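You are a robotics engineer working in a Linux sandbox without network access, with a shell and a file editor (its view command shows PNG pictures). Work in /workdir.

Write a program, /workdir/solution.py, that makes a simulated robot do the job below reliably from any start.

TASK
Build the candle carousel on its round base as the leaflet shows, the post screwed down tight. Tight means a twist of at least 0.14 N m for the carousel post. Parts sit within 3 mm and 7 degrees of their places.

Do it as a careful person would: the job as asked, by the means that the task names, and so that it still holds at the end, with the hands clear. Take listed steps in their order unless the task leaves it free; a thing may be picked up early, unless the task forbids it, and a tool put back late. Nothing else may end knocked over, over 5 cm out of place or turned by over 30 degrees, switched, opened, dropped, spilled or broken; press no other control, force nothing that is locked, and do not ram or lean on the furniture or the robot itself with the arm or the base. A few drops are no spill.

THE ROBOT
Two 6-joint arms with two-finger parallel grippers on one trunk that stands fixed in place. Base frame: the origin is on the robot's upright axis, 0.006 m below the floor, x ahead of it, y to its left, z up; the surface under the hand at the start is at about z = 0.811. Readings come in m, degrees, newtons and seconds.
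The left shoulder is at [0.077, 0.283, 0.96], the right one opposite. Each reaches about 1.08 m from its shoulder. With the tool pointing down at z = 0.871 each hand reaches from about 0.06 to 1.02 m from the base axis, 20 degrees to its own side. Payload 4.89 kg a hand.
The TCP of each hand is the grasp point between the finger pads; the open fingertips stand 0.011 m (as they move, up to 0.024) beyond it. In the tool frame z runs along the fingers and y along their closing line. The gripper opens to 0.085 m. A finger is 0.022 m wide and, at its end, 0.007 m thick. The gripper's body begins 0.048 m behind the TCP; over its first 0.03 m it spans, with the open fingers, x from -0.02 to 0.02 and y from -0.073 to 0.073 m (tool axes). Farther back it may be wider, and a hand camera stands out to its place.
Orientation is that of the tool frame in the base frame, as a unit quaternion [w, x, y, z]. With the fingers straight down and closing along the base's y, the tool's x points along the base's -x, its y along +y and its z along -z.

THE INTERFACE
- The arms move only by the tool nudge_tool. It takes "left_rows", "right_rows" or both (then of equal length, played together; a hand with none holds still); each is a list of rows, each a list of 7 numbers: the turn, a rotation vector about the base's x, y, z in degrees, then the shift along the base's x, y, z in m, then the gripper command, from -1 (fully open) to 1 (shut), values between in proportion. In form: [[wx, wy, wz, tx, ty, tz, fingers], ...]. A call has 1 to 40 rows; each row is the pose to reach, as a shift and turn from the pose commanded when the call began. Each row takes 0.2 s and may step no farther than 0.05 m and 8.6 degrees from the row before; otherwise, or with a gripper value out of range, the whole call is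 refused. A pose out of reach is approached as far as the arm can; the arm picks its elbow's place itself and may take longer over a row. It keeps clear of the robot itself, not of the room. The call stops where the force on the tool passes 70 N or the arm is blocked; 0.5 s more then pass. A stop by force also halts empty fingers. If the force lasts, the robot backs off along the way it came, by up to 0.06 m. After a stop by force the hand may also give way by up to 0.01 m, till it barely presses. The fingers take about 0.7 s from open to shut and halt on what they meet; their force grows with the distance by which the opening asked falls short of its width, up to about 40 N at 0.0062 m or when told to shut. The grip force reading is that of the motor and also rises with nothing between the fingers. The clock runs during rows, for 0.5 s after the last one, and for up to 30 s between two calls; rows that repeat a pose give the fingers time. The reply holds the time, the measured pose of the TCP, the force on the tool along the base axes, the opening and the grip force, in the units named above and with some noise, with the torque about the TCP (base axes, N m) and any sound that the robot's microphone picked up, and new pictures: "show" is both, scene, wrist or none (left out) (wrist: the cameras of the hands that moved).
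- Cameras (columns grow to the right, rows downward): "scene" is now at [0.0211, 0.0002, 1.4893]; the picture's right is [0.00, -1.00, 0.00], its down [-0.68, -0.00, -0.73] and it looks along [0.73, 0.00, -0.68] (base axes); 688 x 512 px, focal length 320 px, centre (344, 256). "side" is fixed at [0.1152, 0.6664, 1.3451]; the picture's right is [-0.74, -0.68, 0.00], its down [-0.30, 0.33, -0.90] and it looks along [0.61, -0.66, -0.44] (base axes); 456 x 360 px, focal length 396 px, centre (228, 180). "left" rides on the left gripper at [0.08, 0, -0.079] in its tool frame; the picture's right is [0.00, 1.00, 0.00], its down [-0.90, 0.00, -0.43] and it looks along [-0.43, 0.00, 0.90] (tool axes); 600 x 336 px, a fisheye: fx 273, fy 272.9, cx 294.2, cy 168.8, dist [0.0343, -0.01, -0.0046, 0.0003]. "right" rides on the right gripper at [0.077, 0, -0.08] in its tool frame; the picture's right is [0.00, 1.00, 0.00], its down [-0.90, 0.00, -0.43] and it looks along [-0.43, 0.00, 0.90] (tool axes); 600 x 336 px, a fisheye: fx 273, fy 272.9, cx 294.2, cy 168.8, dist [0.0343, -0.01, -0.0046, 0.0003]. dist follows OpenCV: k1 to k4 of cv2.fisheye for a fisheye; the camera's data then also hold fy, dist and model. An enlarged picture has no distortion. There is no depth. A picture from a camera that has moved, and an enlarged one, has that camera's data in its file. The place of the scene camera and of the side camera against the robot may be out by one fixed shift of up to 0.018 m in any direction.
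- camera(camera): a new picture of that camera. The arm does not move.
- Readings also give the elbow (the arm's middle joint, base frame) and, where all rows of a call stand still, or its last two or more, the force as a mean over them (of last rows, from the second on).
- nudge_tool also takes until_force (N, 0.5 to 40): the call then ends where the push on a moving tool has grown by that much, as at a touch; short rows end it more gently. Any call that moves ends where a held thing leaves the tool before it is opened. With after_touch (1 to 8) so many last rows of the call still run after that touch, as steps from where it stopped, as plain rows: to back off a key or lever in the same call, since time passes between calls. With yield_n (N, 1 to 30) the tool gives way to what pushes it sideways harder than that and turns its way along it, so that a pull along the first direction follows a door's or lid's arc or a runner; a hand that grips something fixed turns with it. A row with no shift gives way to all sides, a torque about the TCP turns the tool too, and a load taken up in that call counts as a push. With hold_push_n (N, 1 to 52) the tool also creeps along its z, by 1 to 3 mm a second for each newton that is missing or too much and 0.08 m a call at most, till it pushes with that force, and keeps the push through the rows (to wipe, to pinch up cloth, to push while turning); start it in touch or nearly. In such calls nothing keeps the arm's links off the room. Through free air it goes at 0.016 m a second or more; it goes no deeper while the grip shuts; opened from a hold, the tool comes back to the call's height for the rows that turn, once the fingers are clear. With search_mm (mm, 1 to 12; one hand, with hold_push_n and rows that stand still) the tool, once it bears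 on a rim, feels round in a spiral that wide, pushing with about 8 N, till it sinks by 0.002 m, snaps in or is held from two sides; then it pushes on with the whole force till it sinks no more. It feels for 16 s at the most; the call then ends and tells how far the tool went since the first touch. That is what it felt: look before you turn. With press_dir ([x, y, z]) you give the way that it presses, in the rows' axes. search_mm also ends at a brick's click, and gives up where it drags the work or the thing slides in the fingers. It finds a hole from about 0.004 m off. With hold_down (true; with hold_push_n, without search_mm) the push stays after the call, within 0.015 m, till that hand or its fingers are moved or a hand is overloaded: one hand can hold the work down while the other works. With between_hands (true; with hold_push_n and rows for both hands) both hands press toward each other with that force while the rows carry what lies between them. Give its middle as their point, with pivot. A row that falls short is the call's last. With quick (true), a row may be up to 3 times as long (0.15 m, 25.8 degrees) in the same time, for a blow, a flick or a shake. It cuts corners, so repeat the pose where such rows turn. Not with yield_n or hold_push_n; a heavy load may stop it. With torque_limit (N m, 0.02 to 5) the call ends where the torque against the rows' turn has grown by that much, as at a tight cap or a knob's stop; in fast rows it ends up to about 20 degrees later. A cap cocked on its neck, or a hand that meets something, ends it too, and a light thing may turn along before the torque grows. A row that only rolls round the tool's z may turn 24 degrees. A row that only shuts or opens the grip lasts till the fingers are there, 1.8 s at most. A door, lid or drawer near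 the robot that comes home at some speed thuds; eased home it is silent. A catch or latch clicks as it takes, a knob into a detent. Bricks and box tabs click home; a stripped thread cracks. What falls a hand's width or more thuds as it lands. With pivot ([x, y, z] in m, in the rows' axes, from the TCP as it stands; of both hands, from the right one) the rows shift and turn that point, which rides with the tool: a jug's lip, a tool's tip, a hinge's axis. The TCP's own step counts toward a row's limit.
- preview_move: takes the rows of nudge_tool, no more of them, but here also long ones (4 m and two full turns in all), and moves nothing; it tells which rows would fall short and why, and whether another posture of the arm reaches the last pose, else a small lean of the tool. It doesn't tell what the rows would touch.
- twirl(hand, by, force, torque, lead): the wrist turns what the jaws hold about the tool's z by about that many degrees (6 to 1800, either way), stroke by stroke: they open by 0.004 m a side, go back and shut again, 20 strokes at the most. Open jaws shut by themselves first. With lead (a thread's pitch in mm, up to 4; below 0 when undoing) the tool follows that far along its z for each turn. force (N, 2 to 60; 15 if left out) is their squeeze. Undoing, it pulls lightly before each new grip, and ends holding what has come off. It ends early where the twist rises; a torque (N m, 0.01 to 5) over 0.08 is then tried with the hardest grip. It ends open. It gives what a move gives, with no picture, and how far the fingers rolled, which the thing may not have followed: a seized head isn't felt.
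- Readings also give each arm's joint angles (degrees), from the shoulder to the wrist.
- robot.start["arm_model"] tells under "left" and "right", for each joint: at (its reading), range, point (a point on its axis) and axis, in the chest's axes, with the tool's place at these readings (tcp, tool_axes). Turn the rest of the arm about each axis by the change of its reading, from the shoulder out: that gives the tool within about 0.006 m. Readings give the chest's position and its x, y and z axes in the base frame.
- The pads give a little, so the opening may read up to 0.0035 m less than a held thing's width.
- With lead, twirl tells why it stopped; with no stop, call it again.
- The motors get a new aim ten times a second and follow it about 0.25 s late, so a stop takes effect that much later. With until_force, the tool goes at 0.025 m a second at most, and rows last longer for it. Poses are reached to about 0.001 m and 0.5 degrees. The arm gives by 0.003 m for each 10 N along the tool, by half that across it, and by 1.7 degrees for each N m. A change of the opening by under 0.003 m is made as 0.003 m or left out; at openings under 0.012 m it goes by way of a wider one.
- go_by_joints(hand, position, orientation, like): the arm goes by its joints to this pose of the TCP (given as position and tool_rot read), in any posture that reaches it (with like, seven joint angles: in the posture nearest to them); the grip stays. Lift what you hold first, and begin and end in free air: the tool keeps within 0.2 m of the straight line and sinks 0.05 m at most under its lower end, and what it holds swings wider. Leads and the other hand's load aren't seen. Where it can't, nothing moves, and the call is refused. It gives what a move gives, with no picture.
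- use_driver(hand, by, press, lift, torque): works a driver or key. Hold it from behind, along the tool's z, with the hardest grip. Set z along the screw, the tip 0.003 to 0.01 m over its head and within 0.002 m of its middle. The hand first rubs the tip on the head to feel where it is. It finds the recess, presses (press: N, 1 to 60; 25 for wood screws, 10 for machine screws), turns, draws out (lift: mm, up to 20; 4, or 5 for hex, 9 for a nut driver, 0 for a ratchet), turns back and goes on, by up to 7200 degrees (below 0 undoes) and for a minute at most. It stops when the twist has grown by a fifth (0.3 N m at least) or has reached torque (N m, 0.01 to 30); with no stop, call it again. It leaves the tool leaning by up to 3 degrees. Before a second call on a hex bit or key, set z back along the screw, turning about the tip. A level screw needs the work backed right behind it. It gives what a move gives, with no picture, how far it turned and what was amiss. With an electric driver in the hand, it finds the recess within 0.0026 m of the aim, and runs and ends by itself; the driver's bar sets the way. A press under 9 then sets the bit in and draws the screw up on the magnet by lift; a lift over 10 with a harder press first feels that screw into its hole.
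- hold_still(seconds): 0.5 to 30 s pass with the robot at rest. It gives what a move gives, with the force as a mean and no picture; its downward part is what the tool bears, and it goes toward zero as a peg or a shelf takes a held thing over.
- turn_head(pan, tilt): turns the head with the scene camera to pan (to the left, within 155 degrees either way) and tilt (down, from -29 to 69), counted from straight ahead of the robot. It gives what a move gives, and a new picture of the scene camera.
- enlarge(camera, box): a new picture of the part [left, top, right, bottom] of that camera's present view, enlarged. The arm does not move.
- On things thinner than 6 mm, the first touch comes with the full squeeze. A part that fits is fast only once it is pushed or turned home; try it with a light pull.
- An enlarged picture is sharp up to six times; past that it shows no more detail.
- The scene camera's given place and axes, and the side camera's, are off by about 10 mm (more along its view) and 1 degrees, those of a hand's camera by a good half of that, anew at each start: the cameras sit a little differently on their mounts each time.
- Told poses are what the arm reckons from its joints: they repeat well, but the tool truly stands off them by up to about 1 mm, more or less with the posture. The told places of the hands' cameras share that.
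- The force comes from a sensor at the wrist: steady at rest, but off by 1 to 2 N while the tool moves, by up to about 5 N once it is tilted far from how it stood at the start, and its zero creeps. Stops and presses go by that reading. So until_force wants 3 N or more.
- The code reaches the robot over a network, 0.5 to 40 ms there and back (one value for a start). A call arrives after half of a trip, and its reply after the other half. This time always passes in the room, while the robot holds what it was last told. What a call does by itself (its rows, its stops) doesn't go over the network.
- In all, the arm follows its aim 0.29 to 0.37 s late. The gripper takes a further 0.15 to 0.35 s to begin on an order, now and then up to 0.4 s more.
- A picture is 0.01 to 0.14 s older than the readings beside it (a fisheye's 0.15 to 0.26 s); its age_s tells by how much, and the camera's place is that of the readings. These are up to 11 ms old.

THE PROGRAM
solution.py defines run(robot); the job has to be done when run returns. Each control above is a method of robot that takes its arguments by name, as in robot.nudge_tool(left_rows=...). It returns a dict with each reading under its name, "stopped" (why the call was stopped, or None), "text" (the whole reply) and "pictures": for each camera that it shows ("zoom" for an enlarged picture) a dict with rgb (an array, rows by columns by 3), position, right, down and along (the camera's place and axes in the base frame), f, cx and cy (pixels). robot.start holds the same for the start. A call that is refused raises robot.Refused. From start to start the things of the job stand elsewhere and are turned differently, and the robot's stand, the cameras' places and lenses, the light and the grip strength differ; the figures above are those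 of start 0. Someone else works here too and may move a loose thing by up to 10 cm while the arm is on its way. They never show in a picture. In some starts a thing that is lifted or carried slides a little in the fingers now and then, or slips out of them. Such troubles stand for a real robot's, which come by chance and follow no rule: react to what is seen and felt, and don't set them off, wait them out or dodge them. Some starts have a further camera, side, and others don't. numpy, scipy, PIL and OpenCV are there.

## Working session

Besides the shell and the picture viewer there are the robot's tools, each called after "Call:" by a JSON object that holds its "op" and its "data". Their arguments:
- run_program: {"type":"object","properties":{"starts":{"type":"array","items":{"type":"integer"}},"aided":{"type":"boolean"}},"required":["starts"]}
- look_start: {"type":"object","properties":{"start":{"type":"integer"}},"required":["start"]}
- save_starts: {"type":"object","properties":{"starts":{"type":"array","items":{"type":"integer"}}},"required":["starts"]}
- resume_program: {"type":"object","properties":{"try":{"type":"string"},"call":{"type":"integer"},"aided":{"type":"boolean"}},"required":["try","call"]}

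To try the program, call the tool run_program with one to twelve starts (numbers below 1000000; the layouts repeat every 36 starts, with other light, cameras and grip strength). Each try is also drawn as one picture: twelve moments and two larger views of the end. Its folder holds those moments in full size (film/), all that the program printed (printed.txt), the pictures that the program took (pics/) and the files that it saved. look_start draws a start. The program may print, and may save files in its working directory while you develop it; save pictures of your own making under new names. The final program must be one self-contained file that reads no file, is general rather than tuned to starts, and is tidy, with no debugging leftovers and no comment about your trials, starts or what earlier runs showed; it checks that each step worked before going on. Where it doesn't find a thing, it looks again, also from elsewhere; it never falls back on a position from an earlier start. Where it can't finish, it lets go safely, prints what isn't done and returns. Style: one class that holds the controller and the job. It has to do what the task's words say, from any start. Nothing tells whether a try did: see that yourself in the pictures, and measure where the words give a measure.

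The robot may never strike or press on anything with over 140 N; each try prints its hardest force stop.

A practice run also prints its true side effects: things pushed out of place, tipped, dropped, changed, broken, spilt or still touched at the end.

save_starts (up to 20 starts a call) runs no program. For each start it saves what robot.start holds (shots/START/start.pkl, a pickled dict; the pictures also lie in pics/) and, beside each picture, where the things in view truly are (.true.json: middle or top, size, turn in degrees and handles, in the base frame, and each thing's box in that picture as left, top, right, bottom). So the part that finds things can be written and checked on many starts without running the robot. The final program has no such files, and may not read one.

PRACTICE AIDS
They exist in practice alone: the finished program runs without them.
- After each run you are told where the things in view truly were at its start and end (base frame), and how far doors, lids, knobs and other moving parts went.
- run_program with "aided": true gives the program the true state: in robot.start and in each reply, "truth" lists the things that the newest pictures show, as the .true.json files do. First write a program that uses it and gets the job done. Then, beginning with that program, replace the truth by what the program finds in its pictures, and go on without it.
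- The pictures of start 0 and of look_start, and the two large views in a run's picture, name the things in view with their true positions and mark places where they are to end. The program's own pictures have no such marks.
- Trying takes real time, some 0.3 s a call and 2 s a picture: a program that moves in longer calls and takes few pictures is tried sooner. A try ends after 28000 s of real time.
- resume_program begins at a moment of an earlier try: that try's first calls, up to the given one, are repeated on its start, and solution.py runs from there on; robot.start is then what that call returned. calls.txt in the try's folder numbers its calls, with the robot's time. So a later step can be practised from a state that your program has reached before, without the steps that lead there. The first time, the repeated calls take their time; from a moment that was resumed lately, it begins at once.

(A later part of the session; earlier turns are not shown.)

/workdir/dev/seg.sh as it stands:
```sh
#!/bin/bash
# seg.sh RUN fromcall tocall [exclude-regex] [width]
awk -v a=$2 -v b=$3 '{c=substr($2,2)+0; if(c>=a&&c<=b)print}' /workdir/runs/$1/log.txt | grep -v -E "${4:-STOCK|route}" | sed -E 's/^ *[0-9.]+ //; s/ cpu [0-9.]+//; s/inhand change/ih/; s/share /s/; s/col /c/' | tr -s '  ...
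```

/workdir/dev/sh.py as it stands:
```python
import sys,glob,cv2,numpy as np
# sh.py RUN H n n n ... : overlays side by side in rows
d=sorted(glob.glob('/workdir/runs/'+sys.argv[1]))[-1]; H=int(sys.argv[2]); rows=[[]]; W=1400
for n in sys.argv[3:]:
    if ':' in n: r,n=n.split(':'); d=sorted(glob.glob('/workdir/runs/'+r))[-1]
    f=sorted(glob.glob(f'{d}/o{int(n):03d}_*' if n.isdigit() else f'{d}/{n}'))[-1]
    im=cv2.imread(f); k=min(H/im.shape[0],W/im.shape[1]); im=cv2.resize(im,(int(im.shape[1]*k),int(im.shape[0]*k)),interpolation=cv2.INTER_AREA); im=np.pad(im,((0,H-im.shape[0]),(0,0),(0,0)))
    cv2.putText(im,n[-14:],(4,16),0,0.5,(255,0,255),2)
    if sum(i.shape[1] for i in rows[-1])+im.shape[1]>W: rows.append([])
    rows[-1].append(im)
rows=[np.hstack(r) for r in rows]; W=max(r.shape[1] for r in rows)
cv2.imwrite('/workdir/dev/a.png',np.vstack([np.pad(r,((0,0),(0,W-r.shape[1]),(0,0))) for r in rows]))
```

Call:
{"op": "run_program", "data": {"starts": [75,91,69,42,61,66,98,38]}}

```text
start 75: the program ran to its end; ended at 886 s after 497 calls; force stops 0; side effects: none; picture: runs/021_start75/film.png
truly, at the start (base frame, m): carousel base middle [0.523, 0.036, 0.825], turned -68.0 degrees; carousel platform middle [0.527, -0.485, 0.814], turned 0.0 degrees; toy fir tree middle [0.746, 0.004, 0.833], turned 129.0 degrees; toy fir tree middle [0.599, 0.183, 0.816], turned -149.0 degrees; toy fir tree middle [0.738, 0.252, 0.833], turned 162.0 degrees; carousel sleeve middle [0.803, 0.0, 0.858], turned -97.0 degrees; carousel fan wheel middle [0.532, -0.233, 0.823], turned 158.0 degrees; short red candle middle [0.827, 0.199, 0.847], turned -97.0 degrees; short red candle middle [0.821, 0.149, 0.847], turned -97.0 degrees; short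 red candle middle [0.815, 0.1, 0.847], turned -97.0 degrees; short red candle middle [0.809, 0.05, 0.847], turned -97.0 degrees; carousel post middle [0.789, 0.289, 0.895], turned -78.0 degrees; tonearm needle middle [0.565, 0.502, 0.908], slid to 0.0001 (shut 0.0, open 0.012); tonearm middle [0.709, 0.495, 0.914], turned to 0.0 degrees (shut 0.0, open 39.0); slow waltzes record middle [0.592, 0.325, 0.804], turned -12.0 degrees; record player volume knob middle [0.495, 0.523, 0.839], turned to 0.0 degrees (shut 0.0, open 200.0)
truly, at the end (base frame, m): carousel base middle [0.522, 0.036, 0.825], turned -100.0 degrees; carousel platform middle [0.521, 0.036, 0.87], turned -11.0 degrees; toy fir tree middle [0.497, 0.055, 0.895], turned 151.0 degrees; toy fir tree middle [0.515, 0.005, 0.894], turned 67.0 degrees; toy fir tree middle [0.55, 0.045, 0.895], turned 2.0 degrees; carousel sleeve middle [0.52, 0.034, 0.93], turned -93.0 degrees; carousel fan wheel middle [0.518, 0.033, 1.018], turned -173.0 degrees; short red candle middle [0.575, 0.074, 0.868], turned -165.0 degrees; short red candle middle [0.466, -0.003, 0.865], turned -78.0 degrees; short red candle middle [0.482, 0.091, 0.867], turned -136.0 degrees; short red candle middle [0.56, -0.019, 0.867], turned -13.0 degrees; carousel post middle [0.52, 0.035, 0.921], turned -143.0 degrees; tonearm needle middle [0.565, 0.502, 0.908], slid to 0.0001 (shut 0.0, open 0.012); record player volume knob middle [0.495, 0.523, 0.839], turned to 0.0 degrees (shut 0.0, open 200.0); record player speed switch middle [0.502, 0.603, 0.835], turned to -0.0 degrees (shut 0.0, open 50.0); tonearm middle [0.709, 0.495, 0.914], turned to 0.0 degrees (shut 0.0, open 39.0)
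truly, parts that move: tonearm needle slides from 0 (shut) to 12 (open) mm: 0.1 at the start, 0.1 to 0.1 on the way, 0.1 at the end; tonearm turns from 0 (shut) to 39 (open) degrees: 0 at the start, 0 to 0 on the way, 0 at the end; record player volume knob turns from 0 (shut) to 200 (open) degrees: 0 at the start, 0 to 0 on the way, 0 at the end; record player speed switch turns from 0 (shut) to 50 (open) degrees: -0 at the start, -0 to -0 on the way, -0 at the end; sideboard top right drawer slides from 0 (shut) to 290 (open) mm: 0 at the start, 0 to 0 on the way, 0 at the end; sideboard top left drawer slides from 0 (shut) to 290 (open) mm: 0 at the start, 0 to 0 on the way, 0 at the end; desk phone zero key slides from 0 (shut) to 2 (open) mm: -0 at the start, -0 to -0 on the way, -0 at the end; desk phone nine key slides from 0 (shut) to 2 (open) mm: -0 at the start, -0 to -0 on the way, -0 at the end
The carousel is built.
12 built; troubles 0

start 91: the program ran to its end; ended at 1175 s after 377 calls; force stops 0; side effects: none; picture: runs/021_start91/film.png
truly, at the start (base frame, m): carousel base middle [0.577, 0.143, 0.825], turned -117.0 degrees; carousel platform middle [0.56, -0.301, 0.814], turned 29.0 degrees; toy fir tree middle [0.729, 0.222, 0.834], turned 116.0 degrees; toy fir tree middle [0.792, 0.336, 0.833], turned 100.0 degrees; toy fir tree middle [0.658, 0.335, 0.815], turned 22.0 degrees; carousel sleeve middle [0.872, 0.129, 0.858], turned -92.0 degrees; carousel fan wheel middle [0.58, -0.119, 0.823], turned -91.0 degrees; short red candle middle [0.881, 0.329, 0.847], turned -92.0 degrees; short red candle middle [0.878, 0.279, 0.847], turned -92.0 degrees; short red candle middle [0.876, 0.229, 0.847], turned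 -92.0 degrees; short red candle middle [0.874, 0.179, 0.847], turned -92.0 degrees; carousel post middle [0.813, 0.423, 0.896], turned -63.0 degrees; slow waltzes record middle [0.61, 0.467, 0.804], turned 4.0 degrees; harbor songs record middle [0.634, 0.233, 0.804], turned 28.0 degrees; tonearm needle middle [0.624, 0.652, 0.908], slid to 0.0001 (shut 0.0, open 0.012); tonearm middle [0.768, 0.643, 0.915], turned to 0.0 degrees (shut 0.0, open 39.0)
truly, at the end (base frame, m): carousel base middle [0.577, 0.143, 0.825], turned -117.0 degrees; carousel platform middle [0.56, -0.301, 0.814], turned 29.0 degrees; toy fir tree middle [0.729, 0.222, 0.834], turned 116.0 degrees; toy fir tree middle [0.792, 0.336, 0.833], turned 100.0 degrees; toy fir tree middle [0.658, 0.335, 0.815], turned 22.0 degrees; carousel sleeve middle [0.872, 0.129, 0.858], turned -92.0 degrees; carousel fan wheel middle [0.58, -0.119, 0.823], turned -91.0 degrees; short red candle middle [0.881, 0.329, 0.847], turned -92.0 degrees; short red candle middle [0.878, 0.279, 0.847], turned -92.0 degrees; short red candle middle [0.876, 0.229, 0.847], turned -92.0 degrees; short red candle middle [0.874, 0.179, 0.847], turned -92.0 degrees; carousel post middle [-0.018, 0.176, 0.055], turned -83.0 degrees; tonearm needle middle [0.624, 0.652, 0.908], slid to 0.0001 (shut 0.0, open 0.012); handset middle [0.687, -0.452, 0.869], turned -94.0 degrees; desk phone zero key middle [0.646, -0.548, 0.841], slid to -0.0 (shut 0.0, open 0.002); slow waltzes record middle [0.61, 0.467, 0.804], turned 4.0 degrees
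truly, parts that move: tonearm needle slides from 0 (shut) to 12 (open) mm: 0.1 at the start, 0.1 to 0.1 on the way, 0.1 at the end; tonearm turns from 0 (shut) to 39 (open) degrees: 0 at the start, 0 to 0 on the way, 0 at the end; desk phone zero key slides from 0 (shut) to 2 (open) mm: -0 at the start, -0 to -0 on the way, -0 at the end; sideboard top right drawer slides from 0 (shut) to 290 (open) mm: 0 at the start, 0 to 0 on the way, -0 at the end; sideboard top left drawer slides from 0 (shut) to 290 (open) mm: 0 at the start, 0 to 0 on the way, 0 at the end; desk phone nine key slides from 0 (shut) to 2 (open) mm: -0 at the start, -0 to -0 on the way, -0 at the end
Trouble: the post is not where it should be.
Trouble: there is no post that a hand can take.
Trouble: there is no post that a hand can take.
Trouble: there is no post that a hand can take.
Trouble: there is no post that a hand can take.
Trouble: there is no post that a hand can take.
Trouble: there is no post that a hand can take.
Not done: fit post 1 of 1; screw the post down; tighten the post; fit platform 1 of 1; fit tree 1 of 3; fit tree 2 of 3; fit tree 3 of 3; fit sleeve 1 of 1; fit candle 1 of 4; fit candle 2 of 4; fit candle 3 of 4; fit candle 4 of 4; fit fan wheel 1 of 1; check the carousel
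1 built; troubles 7

start 69: the program ran to its end; ended at 868 s after 489 calls; force stops 0; side effects: none; picture: runs/021_start69/film.png
truly, at the start (base frame, m): carousel base middle [0.509, 0.144, 0.831], turned 180.0 degrees; carousel platform middle [0.579, -0.247, 0.821], turned 28.0 degrees; toy fir tree middle [0.608, 0.357, 0.842], turned -133.0 degrees; toy fir tree middle [0.648, 0.465, 0.84], turned -35.0 degrees; toy fir tree middle [0.49, 0.343, 0.823], turned -121.0 degrees; carousel sleeve middle [0.772, 0.238, 0.865], turned -78.0 degrees; carousel fan wheel middle [0.566, -0.043, 0.83], turned -169.0 degrees; short red candle middle [0.729, 0.434, 0.854], turned -78.0 degrees; short red candle middle [0.74, 0.385, 0.854], turned -78.0 degrees; short red candle middle [0.751, 0.336, 0.854], turned -78.0 degrees; short red candle middle [0.761, 0.287, 0.854], turned -78.0 degrees; carousel post middle [0.709, 0.52, 0.903], turned -104.0 degrees; slow waltzes record middle [0.486, 0.521, 0.811], turned 12.0 degrees; harbor songs record middle [0.529, 0.326, 0.811], turned 42.0 degrees; tonearm middle [0.556, 0.732, 0.922], turned to 0.0 degrees (shut 0.0, open 39.0); candle block middle [0.751, 0.336, 0.822], turned -78.0 degrees
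truly, at the end (base frame, m): carousel base middle [0.507, 0.146, 0.831], turned 168.0 degrees; carousel platform middle [0.507, 0.146, 0.875], turned 70.0 degrees; toy fir tree middle [0.501, 0.177, 0.9], turned 172.0 degrees; toy fir tree middle [0.483, 0.126, 0.9], turned -29.0 degrees; toy fir tree middle [0.536, 0.136, 0.9], turned -105.0 degrees; carousel sleeve middle [0.507, 0.145, 0.935], turned -48.0 degrees; carousel fan wheel middle [0.506, 0.145, 1.023], turned -154.0 degrees; short red candle middle [0.543, 0.09, 0.872], turned 15.0 degrees; short red candle middle [0.563, 0.183, 0.872], turned -161.0 degrees; short red candle middle [0.451, 0.109, 0.872], turned -63.0 degrees; short red candle middle [0.47, 0.202, 0.872], turned -80.0 degrees; carousel post middle [0.507, 0.146, 0.927], turned -151.0 degrees; tonearm needle middle [0.415, 0.703, 0.915], slid to 0.0001 (shut 0.0, open 0.012); slow waltzes record middle [0.486, 0.521, 0.811], turned 12.0 degrees; tonearm middle [0.556, 0.732, 0.922], turned to 0.0 degrees (shut 0.0, open 39.0); harbor songs record middle [0.529, 0.326, 0.811], turned 42.0 degrees
truly, parts that move: tonearm turns from 0 (shut) to 39 (open) degrees: 0 at the start, 0 to 0 on the way, 0 at the end; tonearm needle slides from 0 (shut) to 12 (open) mm: 0.1 at the start, 0.1 to 0.1 on the way, 0.1 at the end; sideboard top right drawer slides from 0 (shut) to 290 (open) mm: 0 at the start, 0 to 0 on the way, 0 at the end; sideboard top left drawer slides from 0 (shut) to 290 (open) mm: 0 at the start, 0 to 0 on the way, 0 at the end; desk phone zero key slides from 0 (shut) to 2 (open) mm: -0 at the start, -0 to -0 on the way, -0 at the end; desk phone nine key slides from 0 (shut) to 2 (open) mm: -0 at the start, -0 to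 -0 on the way, -0 at the end
The carousel is built.
12 built; troubles 0

start 42: the program ran to its end; ended at 925 s after 522 calls; force stops 0; side effects: none; picture: runs/021_start42/film.png
truly, at the start (base frame, m): carousel base middle [0.671, 0.11, 0.829], turned -90.0 degrees; carousel platform middle [0.699, -0.333, 0.818], turned -129.0 degrees; toy fir tree middle [0.68, 0.295, 0.838], turned -129.0 degrees; toy fir tree middle [0.856, 0.198, 0.837], turned -113.0 degrees; toy fir tree middle [0.868, 0.113, 0.837], turned 135.0 degrees; carousel sleeve middle [0.929, 0.13, 0.862], turned -87.0 degrees; carousel fan wheel middle [0.688, -0.132, 0.827], turned -33.0 degrees; short red candle middle [0.918, 0.33, 0.851], turned -87.0 degrees; short red candle middle [0.921, 0.28, 0.851], turned -87.0 degrees; short red candle middle [0.924, 0.23, 0.851], turned -87.0 degrees; short red candle middle [0.927, 0.18, 0.851], turned -87.0 degrees; carousel post middle [0.82, 0.399, 0.899], turned -93.0 degrees; tonearm needle middle [0.619, 0.585, 0.912], slid to 0.0001 (shut 0.0, open 0.012); slow waltzes record middle [0.668, 0.397, 0.808], turned 6.0 degrees; tonearm middle [0.762, 0.599, 0.918], turned to 0.0 degrees (shut 0.0, open 39.0); record player volume knob middle [0.546, 0.595, 0.843], turned to 0.0 degrees (shut 0.0, open 200.0)
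truly, at the end (base frame, m): carousel base middle [0.668, 0.113, 0.829], turned -165.0 degrees; carousel platform middle [0.667, 0.112, 0.874], turned -51.0 degrees; toy fir tree middle [0.662, 0.142, 0.9], turned -112.0 degrees; toy fir tree middle [0.643, 0.092, 0.898], turned -86.0 degrees; toy fir tree middle [0.696, 0.1, 0.899], turned 29.0 degrees; carousel sleeve middle [0.667, 0.111, 0.934], turned -72.0 degrees; carousel fan wheel middle [0.667, 0.109, 1.022], turned -7.0 degrees; short red candle middle [0.7, 0.171, 0.872], turned -158.0 degrees; short red candle middle [0.634, 0.053, 0.869], turned -6.0 degrees; short red candle middle [0.609, 0.145, 0.871], turned -85.0 degrees; short red candle middle [0.726, 0.079, 0.87], turned 41.0 degrees; carousel post middle [0.667, 0.111, 0.925], turned 164.0 degrees; tonearm needle middle [0.619, 0.585, 0.912], slid to 0.0001 (shut 0.0, open 0.012); record player volume knob middle [0.546, 0.595, 0.843], turned to 0.0 degrees (shut 0.0, open 200.0); record player speed switch middle [0.542, 0.675, 0.839], turned to -0.0 degrees (shut 0.0, open 50.0)
truly, parts that move: tonearm needle slides from 0 (shut) to 12 (open) mm: 0.1 at the start, 0.1 to 0.1 on the way, 0.1 at the end; tonearm turns from 0 (shut) to 39 (open) degrees: 0 at the start, 0 to 0 on the way, 0 at the end; record player volume knob turns from 0 (shut) to 200 (open) degrees: 0 at the start, 0 to 0 on the way, 0 at the end; record player speed switch turns from 0 (shut) to 50 (open) degrees: -0 at the start, -0 to -0 on the way, -0 at the end; sideboard top right drawer slides from 0 (shut) to 290 (open) mm: 0 at the start, 0 to 0 on the way, 0 at the end; sideboard top left drawer slides from 0 (shut) to 290 (open) mm: 0 at the start, 0 to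 0 on the way, 0 at the end; desk phone zero key slides from 0 (shut) to 2 (open) mm: -0 at the start, -0 to -0 on the way, -0 at the end
The carousel is built.
12 built; troubles 0

start 61: the program ran to its end; ended at 914 s after 536 calls; force stops 0; side effects: none; picture: runs/021_start61/film.png
truly, at the start (base frame, m): carousel base middle [0.7, 0.072, 0.829], turned -86.0 degrees; carousel platform middle [0.742, -0.29, 0.82], turned 5.0 degrees; toy fir tree middle [0.786, 0.307, 0.839], turned 86.0 degrees; toy fir tree middle [0.629, 0.212, 0.839], turned -168.0 degrees; toy fir tree middle [0.853, 0.187, 0.839], turned 97.0 degrees; carousel sleeve middle [0.94, 0.217, 0.864], turned -74.0 degrees; carousel fan wheel middle [0.721, -0.115, 0.829], turned -76.0 degrees; short red candle middle [0.885, 0.409, 0.853], turned -74.0 degrees; short red candle middle [0.899, 0.361, 0.853], turned -74.0 degrees; short red candle middle [0.913, 0.313, 0.853], turned -74.0 degrees; short red candle middle [0.926, 0.265, 0.853], turned -74.0 degrees; carousel post middle [0.842, 0.483, 0.901], turned -85.0 degrees; tonearm needle middle [0.596, 0.675, 0.914], slid to 0.0001 (shut 0.0, open 0.012); slow waltzes record middle [0.655, 0.489, 0.81], turned 9.0 degrees; tonearm middle [0.738, 0.696, 0.92], turned to 0.0 degrees (shut 0.0, open 39.0); harbor songs record middle [0.686, 0.292, 0.81], turned 39.0 degrees
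truly, at the end (base frame, m): carousel base middle [0.7, 0.072, 0.829], turned -90.0 degrees; carousel platform middle [0.699, 0.072, 0.874], turned 2.0 degrees; toy fir tree middle [0.671, 0.086, 0.899], turned 59.0 degrees; toy fir tree middle [0.7, 0.04, 0.899], turned -95.0 degrees; toy fir tree middle [0.725, 0.088, 0.899], turned -11.0 degrees; carousel sleeve middle [0.7, 0.071, 0.934], turned -76.0 degrees; carousel fan wheel middle [0.699, 0.072, 1.022], turned -72.0 degrees; short red candle middle [0.748, 0.119, 0.871], turned 180.0 degrees; short red candle middle [0.651, 0.024, 0.871], turned -74.0 degrees; short red candle middle [0.652, 0.119, 0.871], turned -103.0 degrees; short red candle middle [0.747, 0.024, 0.871], turned 36.0 degrees; carousel post middle [0.7, 0.072, 0.925], turned -123.0 degrees; tonearm needle middle [0.596, 0.675, 0.914], slid to 0.0001 (shut 0.0, open 0.012); record player volume knob middle [0.523, 0.681, 0.845], turned to 0.0 degrees (shut 0.0, open 200.0)
truly, parts that move: tonearm needle slides from 0 (shut) to 12 (open) mm: 0.1 at the start, 0.1 to 0.1 on the way, 0.1 at the end; tonearm turns from 0 (shut) to 39 (open) degrees: 0 at the start, 0 to 0 on the way, 0 at the end; record player volume knob turns from 0 (shut) to 200 (open) degrees: 0 at the start, 0 to 0 on the way, 0 at the end; sideboard top right drawer slides from 0 (shut) to 290 (open) mm: 0 at the start, 0 to 0 on the way, 0 at the end; desk phone zero key slides from 0 (shut) to 2 (open) mm: -0 at the start, -0 to -0 on the way, -0 at the end; desk phone nine key slides from 0 (shut) to 2 (open) mm: -0 at the start, -0 to -0 on the way, -0 at the end; sideboard top left drawer slides from 0 (shut) to 290 (open) mm: 0 at the start, 0 to 0 on the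 way, 0 at the end
Trouble: the platform slipped out of the fingers.
The carousel is built.
12 built; troubles 1

start 66: the program ran to its end; ended at 898 s after 538 calls; force stops 0; side effects: none; picture: runs/021_start66/film.png
truly, at the start (base frame, m): carousel base middle [0.673, 0.164, 0.828], turned -86.0 degrees; carousel platform middle [0.729, -0.2, 0.818], turned -77.0 degrees; toy fir tree middle [0.758, 0.448, 0.837], turned 101.0 degrees; toy fir tree middle [0.664, 0.344, 0.839], turned 142.0 degrees; toy fir tree middle [0.755, 0.341, 0.837], turned 146.0 degrees; carousel sleeve middle [0.921, 0.296, 0.862], turned -70.0 degrees; carousel fan wheel middle [0.724, -0.042, 0.827], turned 2.0 degrees; short red candle middle [0.854, 0.484, 0.851], turned -70.0 degrees; short red candle middle [0.871, 0.437, 0.851], turned -70.0 degrees; short red candle middle [0.887, 0.39, 0.851], turned -70.0 degrees; short red candle middle [0.904, 0.343, 0.851], turned -70.0 degrees; carousel post middle [0.78, 0.582, 0.9], turned -115.0 degrees; harbor songs record middle [0.651, 0.394, 0.808], turned 43.0 degrees; slow waltzes record middle [0.607, 0.589, 0.808], turned 13.0 degrees; tonearm needle middle [0.536, 0.771, 0.912], slid to 0.0001 (shut 0.0, open 0.012)
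truly, at the end (base frame, m): carousel base middle [0.673, 0.164, 0.828], turned -87.0 degrees; carousel platform middle [0.673, 0.164, 0.872], turned -35.0 degrees; toy fir tree middle [0.704, 0.162, 0.897], turned -65.0 degrees; toy fir tree middle [0.66, 0.192, 0.897], turned 105.0 degrees; toy fir tree middle [0.655, 0.139, 0.897], turned -178.0 degrees; carousel sleeve middle [0.672, 0.165, 0.932], turned -30.0 degrees; carousel fan wheel middle [0.673, 0.165, 1.02], turned 12.0 degrees; short red candle middle [0.723, 0.119, 0.869], turned 11.0 degrees; short red candle middle [0.717, 0.215, 0.869], turned -179.0 degrees; short red candle middle [0.627, 0.114, 0.869], turned -22.0 degrees; short red candle middle [0.622, 0.209, 0.869], turned -76.0 degrees; carousel post middle [0.673, 0.164, 0.924], turned -157.0 degrees
truly, parts that move: tonearm needle slides from 0 (shut) to 12 (open) mm: 0.1 at the start, 0.1 to 0.1 on the way, 0.1 at the end; sideboard top right drawer slides from 0 (shut) to 290 (open) mm: 0 at the start, 0 to 0 on the way, 0 at the end; tonearm turns from 0 (shut) to 39 (open) degrees: 0 at the start, 0 to 0 on the way, 0 at the end; desk phone zero key slides from 0 (shut) to 2 (open) mm: -0 at the start, -0 to -0 on the way, -0 at the end; desk phone nine key slides from 0 (shut) to 2 (open) mm: -0 at the start, -0 to -0 on the way, -0 at the end; sideboard top left drawer slides from 0 (shut) to 290 (open) mm: 0 at the start, 0 to 0 on the way, 0 at the end
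The carousel is built.
12 built; troubles 0

start 98: the program ran to its end; ended at 923 s after 502 calls; force stops 0; side effects: none; picture: runs/021_start98/film.png
truly, at the start (base frame, m): carousel base middle [0.566, 0.048, 0.823], turned 26.0 degrees; carousel platform middle [0.526, -0.473, 0.811], turned -22.0 degrees; toy fir tree middle [0.604, -0.191, 0.83], turned 16.0 degrees; toy fir tree middle [0.825, 0.18, 0.83], turned -95.0 degrees; toy fir tree middle [0.798, 0.039, 0.83], turned -178.0 degrees; carousel sleeve middle [0.861, -0.014, 0.855], turned -95.0 degrees; carousel fan wheel middle [0.552, -0.298, 0.82], turned -99.0 degrees; short red candle middle [0.878, 0.186, 0.844], turned -95.0 degrees; short red candle middle [0.874, 0.136, 0.844], turned -95.0 degrees; short red candle middle [0.87, 0.086, 0.844], turned -95.0 degrees; short red candle middle [0.865, 0.036, 0.844], turned -95.0 degrees; carousel post middle [0.78, 0.262, 0.893], turned -111.0 degrees; slow waltzes record middle [0.656, 0.296, 0.801], turned -7.0 degrees; tonearm needle middle [0.649, 0.491, 0.905], slid to 0.0001 (shut 0.0, open 0.012); harbor songs record middle [0.632, 0.097, 0.801], turned 23.0 degrees; tonearm middle [0.792, 0.472, 0.912], turned to 0.0 degrees (shut 0.0, open 39.0)
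truly, at the end (base frame, m): carousel base middle [0.564, 0.05, 0.823], turned 5.0 degrees; carousel platform middle [0.564, 0.051, 0.867], turned 58.0 degrees; toy fir tree middle [0.565, 0.082, 0.892], turned -56.0 degrees; toy fir tree middle [0.536, 0.036, 0.892], turned -91.0 degrees; toy fir tree middle [0.59, 0.034, 0.892], turned -77.0 degrees; carousel sleeve middle [0.564, 0.05, 0.927], turned -70.0 degrees; carousel fan wheel middle [0.563, 0.05, 1.015], turned -66.0 degrees; short red candle middle [0.616, 0.007, 0.864], turned 54.0 degrees; short red candle middle [0.607, 0.102, 0.864], turned -180.0 degrees; short red candle middle [0.521, -0.001, 0.864], turned -35.0 degrees; short red candle middle [0.512, 0.093, 0.864], turned -92.0 degrees; carousel post middle [0.564, 0.05, 0.919], turned -157.0 degrees; tonearm needle middle [0.649, 0.491, 0.905], slid to 0.0001 (shut 0.0, open 0.012); record player volume knob middle [0.581, 0.517, 0.836], turned to 0.0 degrees (shut 0.0, open 200.0); record player speed switch middle [0.594, 0.595, 0.832], turned to -0.0 degrees (shut 0.0, open 50.0); handset middle [0.64, -0.615, 0.866], turned -97.0 degrees
truly, parts that move: tonearm needle slides from 0 (shut) to 12 (open) mm: 0.1 at the start, 0.1 to 0.1 on the way, 0.1 at the end; tonearm turns from 0 (shut) to 39 (open) degrees: 0 at the start, 0 to 0 on the way, 0 at the end; record player volume knob turns from 0 (shut) to 200 (open) degrees: 0 at the start, 0 to 0 on the way, 0 at the end; record player speed switch turns from 0 (shut) to 50 (open) degrees: -0 at the start, -0 to -0 on the way, -0 at the end; sideboard top right drawer slides from 0 (shut) to 290 (open) mm: 0 at the start, 0 to 0 on the way, 0 at the end; sideboard top left drawer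 slides from 0 (shut) to 290 (open) mm: 0 at the start, 0 to 0 on the way, 0 at the end; desk phone zero key slides from 0 (shut) to 2 (open) mm: -0 at the start, -0 to -0 on the way, -0 at the end; desk phone nine key slides from 0 (shut) to 2 (open) mm: -0 at the start, -0 to -0 on the way, -0 at the end
The carousel is built.
12 built; troubles 0

start 38: the program ran to its end; ended at 934 s after 505 calls; force stops 0; side effects: none; picture: runs/021_start38/film.png
truly, at the start (base frame, m): carousel base middle [0.549, 0.291, 0.819], turned -120.0 degrees; carousel platform middle [0.607, -0.124, 0.807], turned 70.0 degrees; toy fir tree middle [0.751, 0.392, 0.826], turned 63.0 degrees; toy fir tree middle [0.744, 0.473, 0.826], turned -71.0 degrees; toy fir tree middle [0.652, 0.544, 0.828], turned 147.0 degrees; carousel sleeve middle [0.821, 0.273, 0.851], turned -92.0 degrees; carousel fan wheel middle [0.553, 0.057, 0.816], turned 151.0 degrees; short red candle middle [0.828, 0.473, 0.84], turned -92.0 degrees; short red candle middle [0.826, 0.423, 0.84], turned -92.0 degrees; short red candle middle [0.824, 0.373, 0.84], turned -92.0 degrees; short red candle middle [0.823, 0.323, 0.84], turned -92.0 degrees; carousel post middle [0.774, 0.533, 0.889], turned -101.0 degrees; candle carousel leaflet middle [0.811, -0.002, 0.929], turned -87.0 degrees; tonearm needle middle [0.534, 0.741, 0.901], slid to 0.0001 (shut 0.0, open 0.012); slow waltzes record middle [0.596, 0.57, 0.797], turned -4.0 degrees; record player volume knob middle [0.462, 0.754, 0.832], turned to 0.0 degrees (shut 0.0, open 200.0)
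truly, at the end (base frame, m): carousel base middle [0.55, 0.293, 0.819], turned -134.0 degrees; carousel platform middle [0.55, 0.293, 0.864], turned 63.0 degrees; toy fir tree middle [0.548, 0.325, 0.889], turned 54.0 degrees; toy fir tree middle [0.578, 0.28, 0.889], turned 42.0 degrees; toy fir tree middle [0.524, 0.277, 0.889], turned 121.0 degrees; carousel sleeve middle [0.55, 0.294, 0.924], turned -36.0 degrees; carousel fan wheel middle [0.55, 0.294, 1.012], turned 178.0 degrees; short red candle middle [0.482, 0.292, 0.86], turned -98.0 degrees; short red candle middle [0.548, 0.36, 0.861], turned 165.0 degrees; short red candle middle [0.551, 0.226, 0.86], turned -58.0 degrees; short red candle middle [0.617, 0.294, 0.86], turned 119.0 degrees; carousel post middle [0.55, 0.293, 0.915], turned -136.0 degrees; tonearm needle middle [0.534, 0.741, 0.901], slid to 0.0001 (shut 0.0, open 0.012)
truly, parts that move: tonearm needle slides from 0 (shut) to 12 (open) mm: 0.1 at the start, 0.1 to 0.1 on the way, 0.1 at the end; record player volume knob turns from 0 (shut) to 200 (open) degrees: 0 at the start, 0 to 0 on the way, 0 at the end; sideboard top right drawer slides from 0 (shut) to 290 (open) mm: 0 at the start, 0 to 0 on the way, 0 at the end; sideboard top left drawer slides from 0 (shut) to 290 (open) mm: 0 at the start, 0 to 0 on the way, 0 at the end; tonearm turns from 0 (shut) to 39 (open) degrees: 0 at the start, 0 to 0 on the way, 0 at the end; desk phone zero key slides from 0 (shut) to 2 (open) mm: -0 at the start, -0 to -0 on the way, -0 at the end; sideboard middle right drawer slides from 0 (shut) to 290 (open) mm: 0 at the start, 0 to 0 on the way, 0 at the end
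The carousel is built.
12 built; troubles 0
```

```bash
cd /workdir; dev/seg.sh 021_start91 55 100 'STOCK' 170 | head -50; ls runs/021_start91/film
```

```text
c55 fit o046 tree [640.6 357.1 820.9] t[36.5 -50.7] y129 s0.85 c0.83 det 0.36
c56 fit o047 post [813.9 422.4 802.3] t[-0.3 -0.1] y-0 s0.89 c0.86 det 0.70
c57 fit o048 sleeve [870.4 128.2 809.6] t[-0.2 -0. ] y-0 s0.88 c0.94 det 0.61
c57 STEP 1 fit post 1 of 1
c57 PLAN post left cost 0.76 take [810. 422. 981.] lean 20@-169 cam@-169
c58 route left [782. 416. 1056.] lean 20@-169 cam@-169 legs 1 room 38
c60 fit o049 post [815.6 423.4 800. ] t[0.2 0.1] y-0 s0.86 c0.76
c64 clasp left w 6.0 of 6.0 41.1 [-0.4, 0.3, -0.2]
c65 route left [572. 139. 1036.] lean 20@174 cam@171 legs 2 room 21
c66 route right [525. -43. 1050.] lean 38@-105 cam@-105 legs 1 room 38
c66 route right [525. -43. 1050.] lean 38@-105 cam@-105 legs 1 room 38
c69 fit o050 base [578.4 142.5 804.1] t[-0.5 -1. ] y63 s0.85 c0.97
c69 fit o051 post [575.8 142.9 857.5] t[-0.5 -1.1] y-20 s0.84 c0.77
c69 fit o052 post [577.3 142.7 853.8] t[-0.2 -1.2] y-20 s0.56 c0.67 | base [578.3 142.6 804.1] t[-0.5 -1. ] y63 share 0.85 col 0.91
c69 COMPARE post held off [0.6 0.9 22.7] t[-0.1 -0.4] y-82 ih [-0.1 -0.5 -4.3] t[0.5 0.2] y-0
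c75 fit o053 base [578.7 142.7 804.2] t[-0.5 -0.9] y63 s0.83 c0.96
c75 fit o054 post [577.3 141.9 843.4] t[-1. -0.8] y-19 s0.86 c0.72
c75 fit o055 post [578.2 141.8 841. ] t[-0.5 -0.9] y-19 s0.55 c0.70 | base [578.7 142.7 804.2] t[-0.5 -0.9] y63 share 0.84 col 0.84
c75 COMPARE post held off [-0.4 -0. 9.8] t[0.1 -0.1] y-82 ih [-0.1 0. 0.1] t[0.2 0. ] y0
c84 LOWER post bears at 0.4 [-0.4 -0.2 0.4] t[0.1 -0.1] y-82 [-0.3, 0.7, 0.3] True
c86 ! nudge_tool None ['heard: thud, thud']
c88 fit o056 base [578.3 142.7 804.5] t[-0.5 -0.9] y63 s0.81 c0.95
c88 fit o057 post [577.5 145.1 830. ] t[-0.4 -3.2] y-19 s0.09 c0.39
c88 fit o058 post [613.2 93.5 835.4] t[-12. 24.7] y-16 s0.12 c0.32
c88 TROUBLE Trouble: the post is not where it should be.
c89 route left [400. 450. 1200.] lean 0@-90 cam@180 legs 1 room 38
c90 route right [400. -450. 1200.] lean 0@-90 cam@180 legs 1 room 38
c94 fit o059 base [578.2 142.6 803.8] t[-0.6 -0.9] y63 s0.82 c0.85
c95 fit o060 post [577.8 133.4 830.6] t[-0.9 2.2] y63 s0.07 c0.34
c96 fit o061 post [363.3 437.3 802.8] t[-0.1 -0.4] y-0 s0.17 c0.62 det 0.17
c97 fit o062 post [344.9 128.1 805. ] t[-0.1 -0. ] y-0 s0.22 c0.75 det 0.16
c98 fit o063 post [578.3 -588.4 809.8] t[1.7 87.5] y88 s0.37 c0.86 det 0.33
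c99 fit o064 post [870.9 342.4 797.5] t[-27.6 -59.1] y-110 s0.17 c0.87 det 0.30
c100 fit o065 post [831.5 573.5 806.6] t[-71.2 -14.8] y-170 s0.17 c0.72 det 0.27
00_0s.png
01_29s.png
02_61s.png
03_99s.png
04_125s.png
05_207s.png
06_316s.png
07_460s.png
08_563s.png
09_803s.png
10_1000s.png
11_1175s.png
```

```bash
cd /workdir && sed -n 76,90p runs/021_start91/calls.txt; python dev/sh.py 021_start91 420 54 55 56
```

```text
76 113.8 s nudge_tool
77 114.9 s nudge_tool
78 116.0 s nudge_tool
79 117.1 s nudge_tool
80 118.2 s nudge_tool
81 119.3 s nudge_tool
82 120.4 s nudge_tool
83 121.4 s nudge_tool
84 124.8 s nudge_tool
85 126.3 s nudge_tool
86 128.8 s nudge_tool
87 128.8 s enlarge
88 128.9 s enlarge
89 131.0 s camera
90 134.0 s nudge_tool
```

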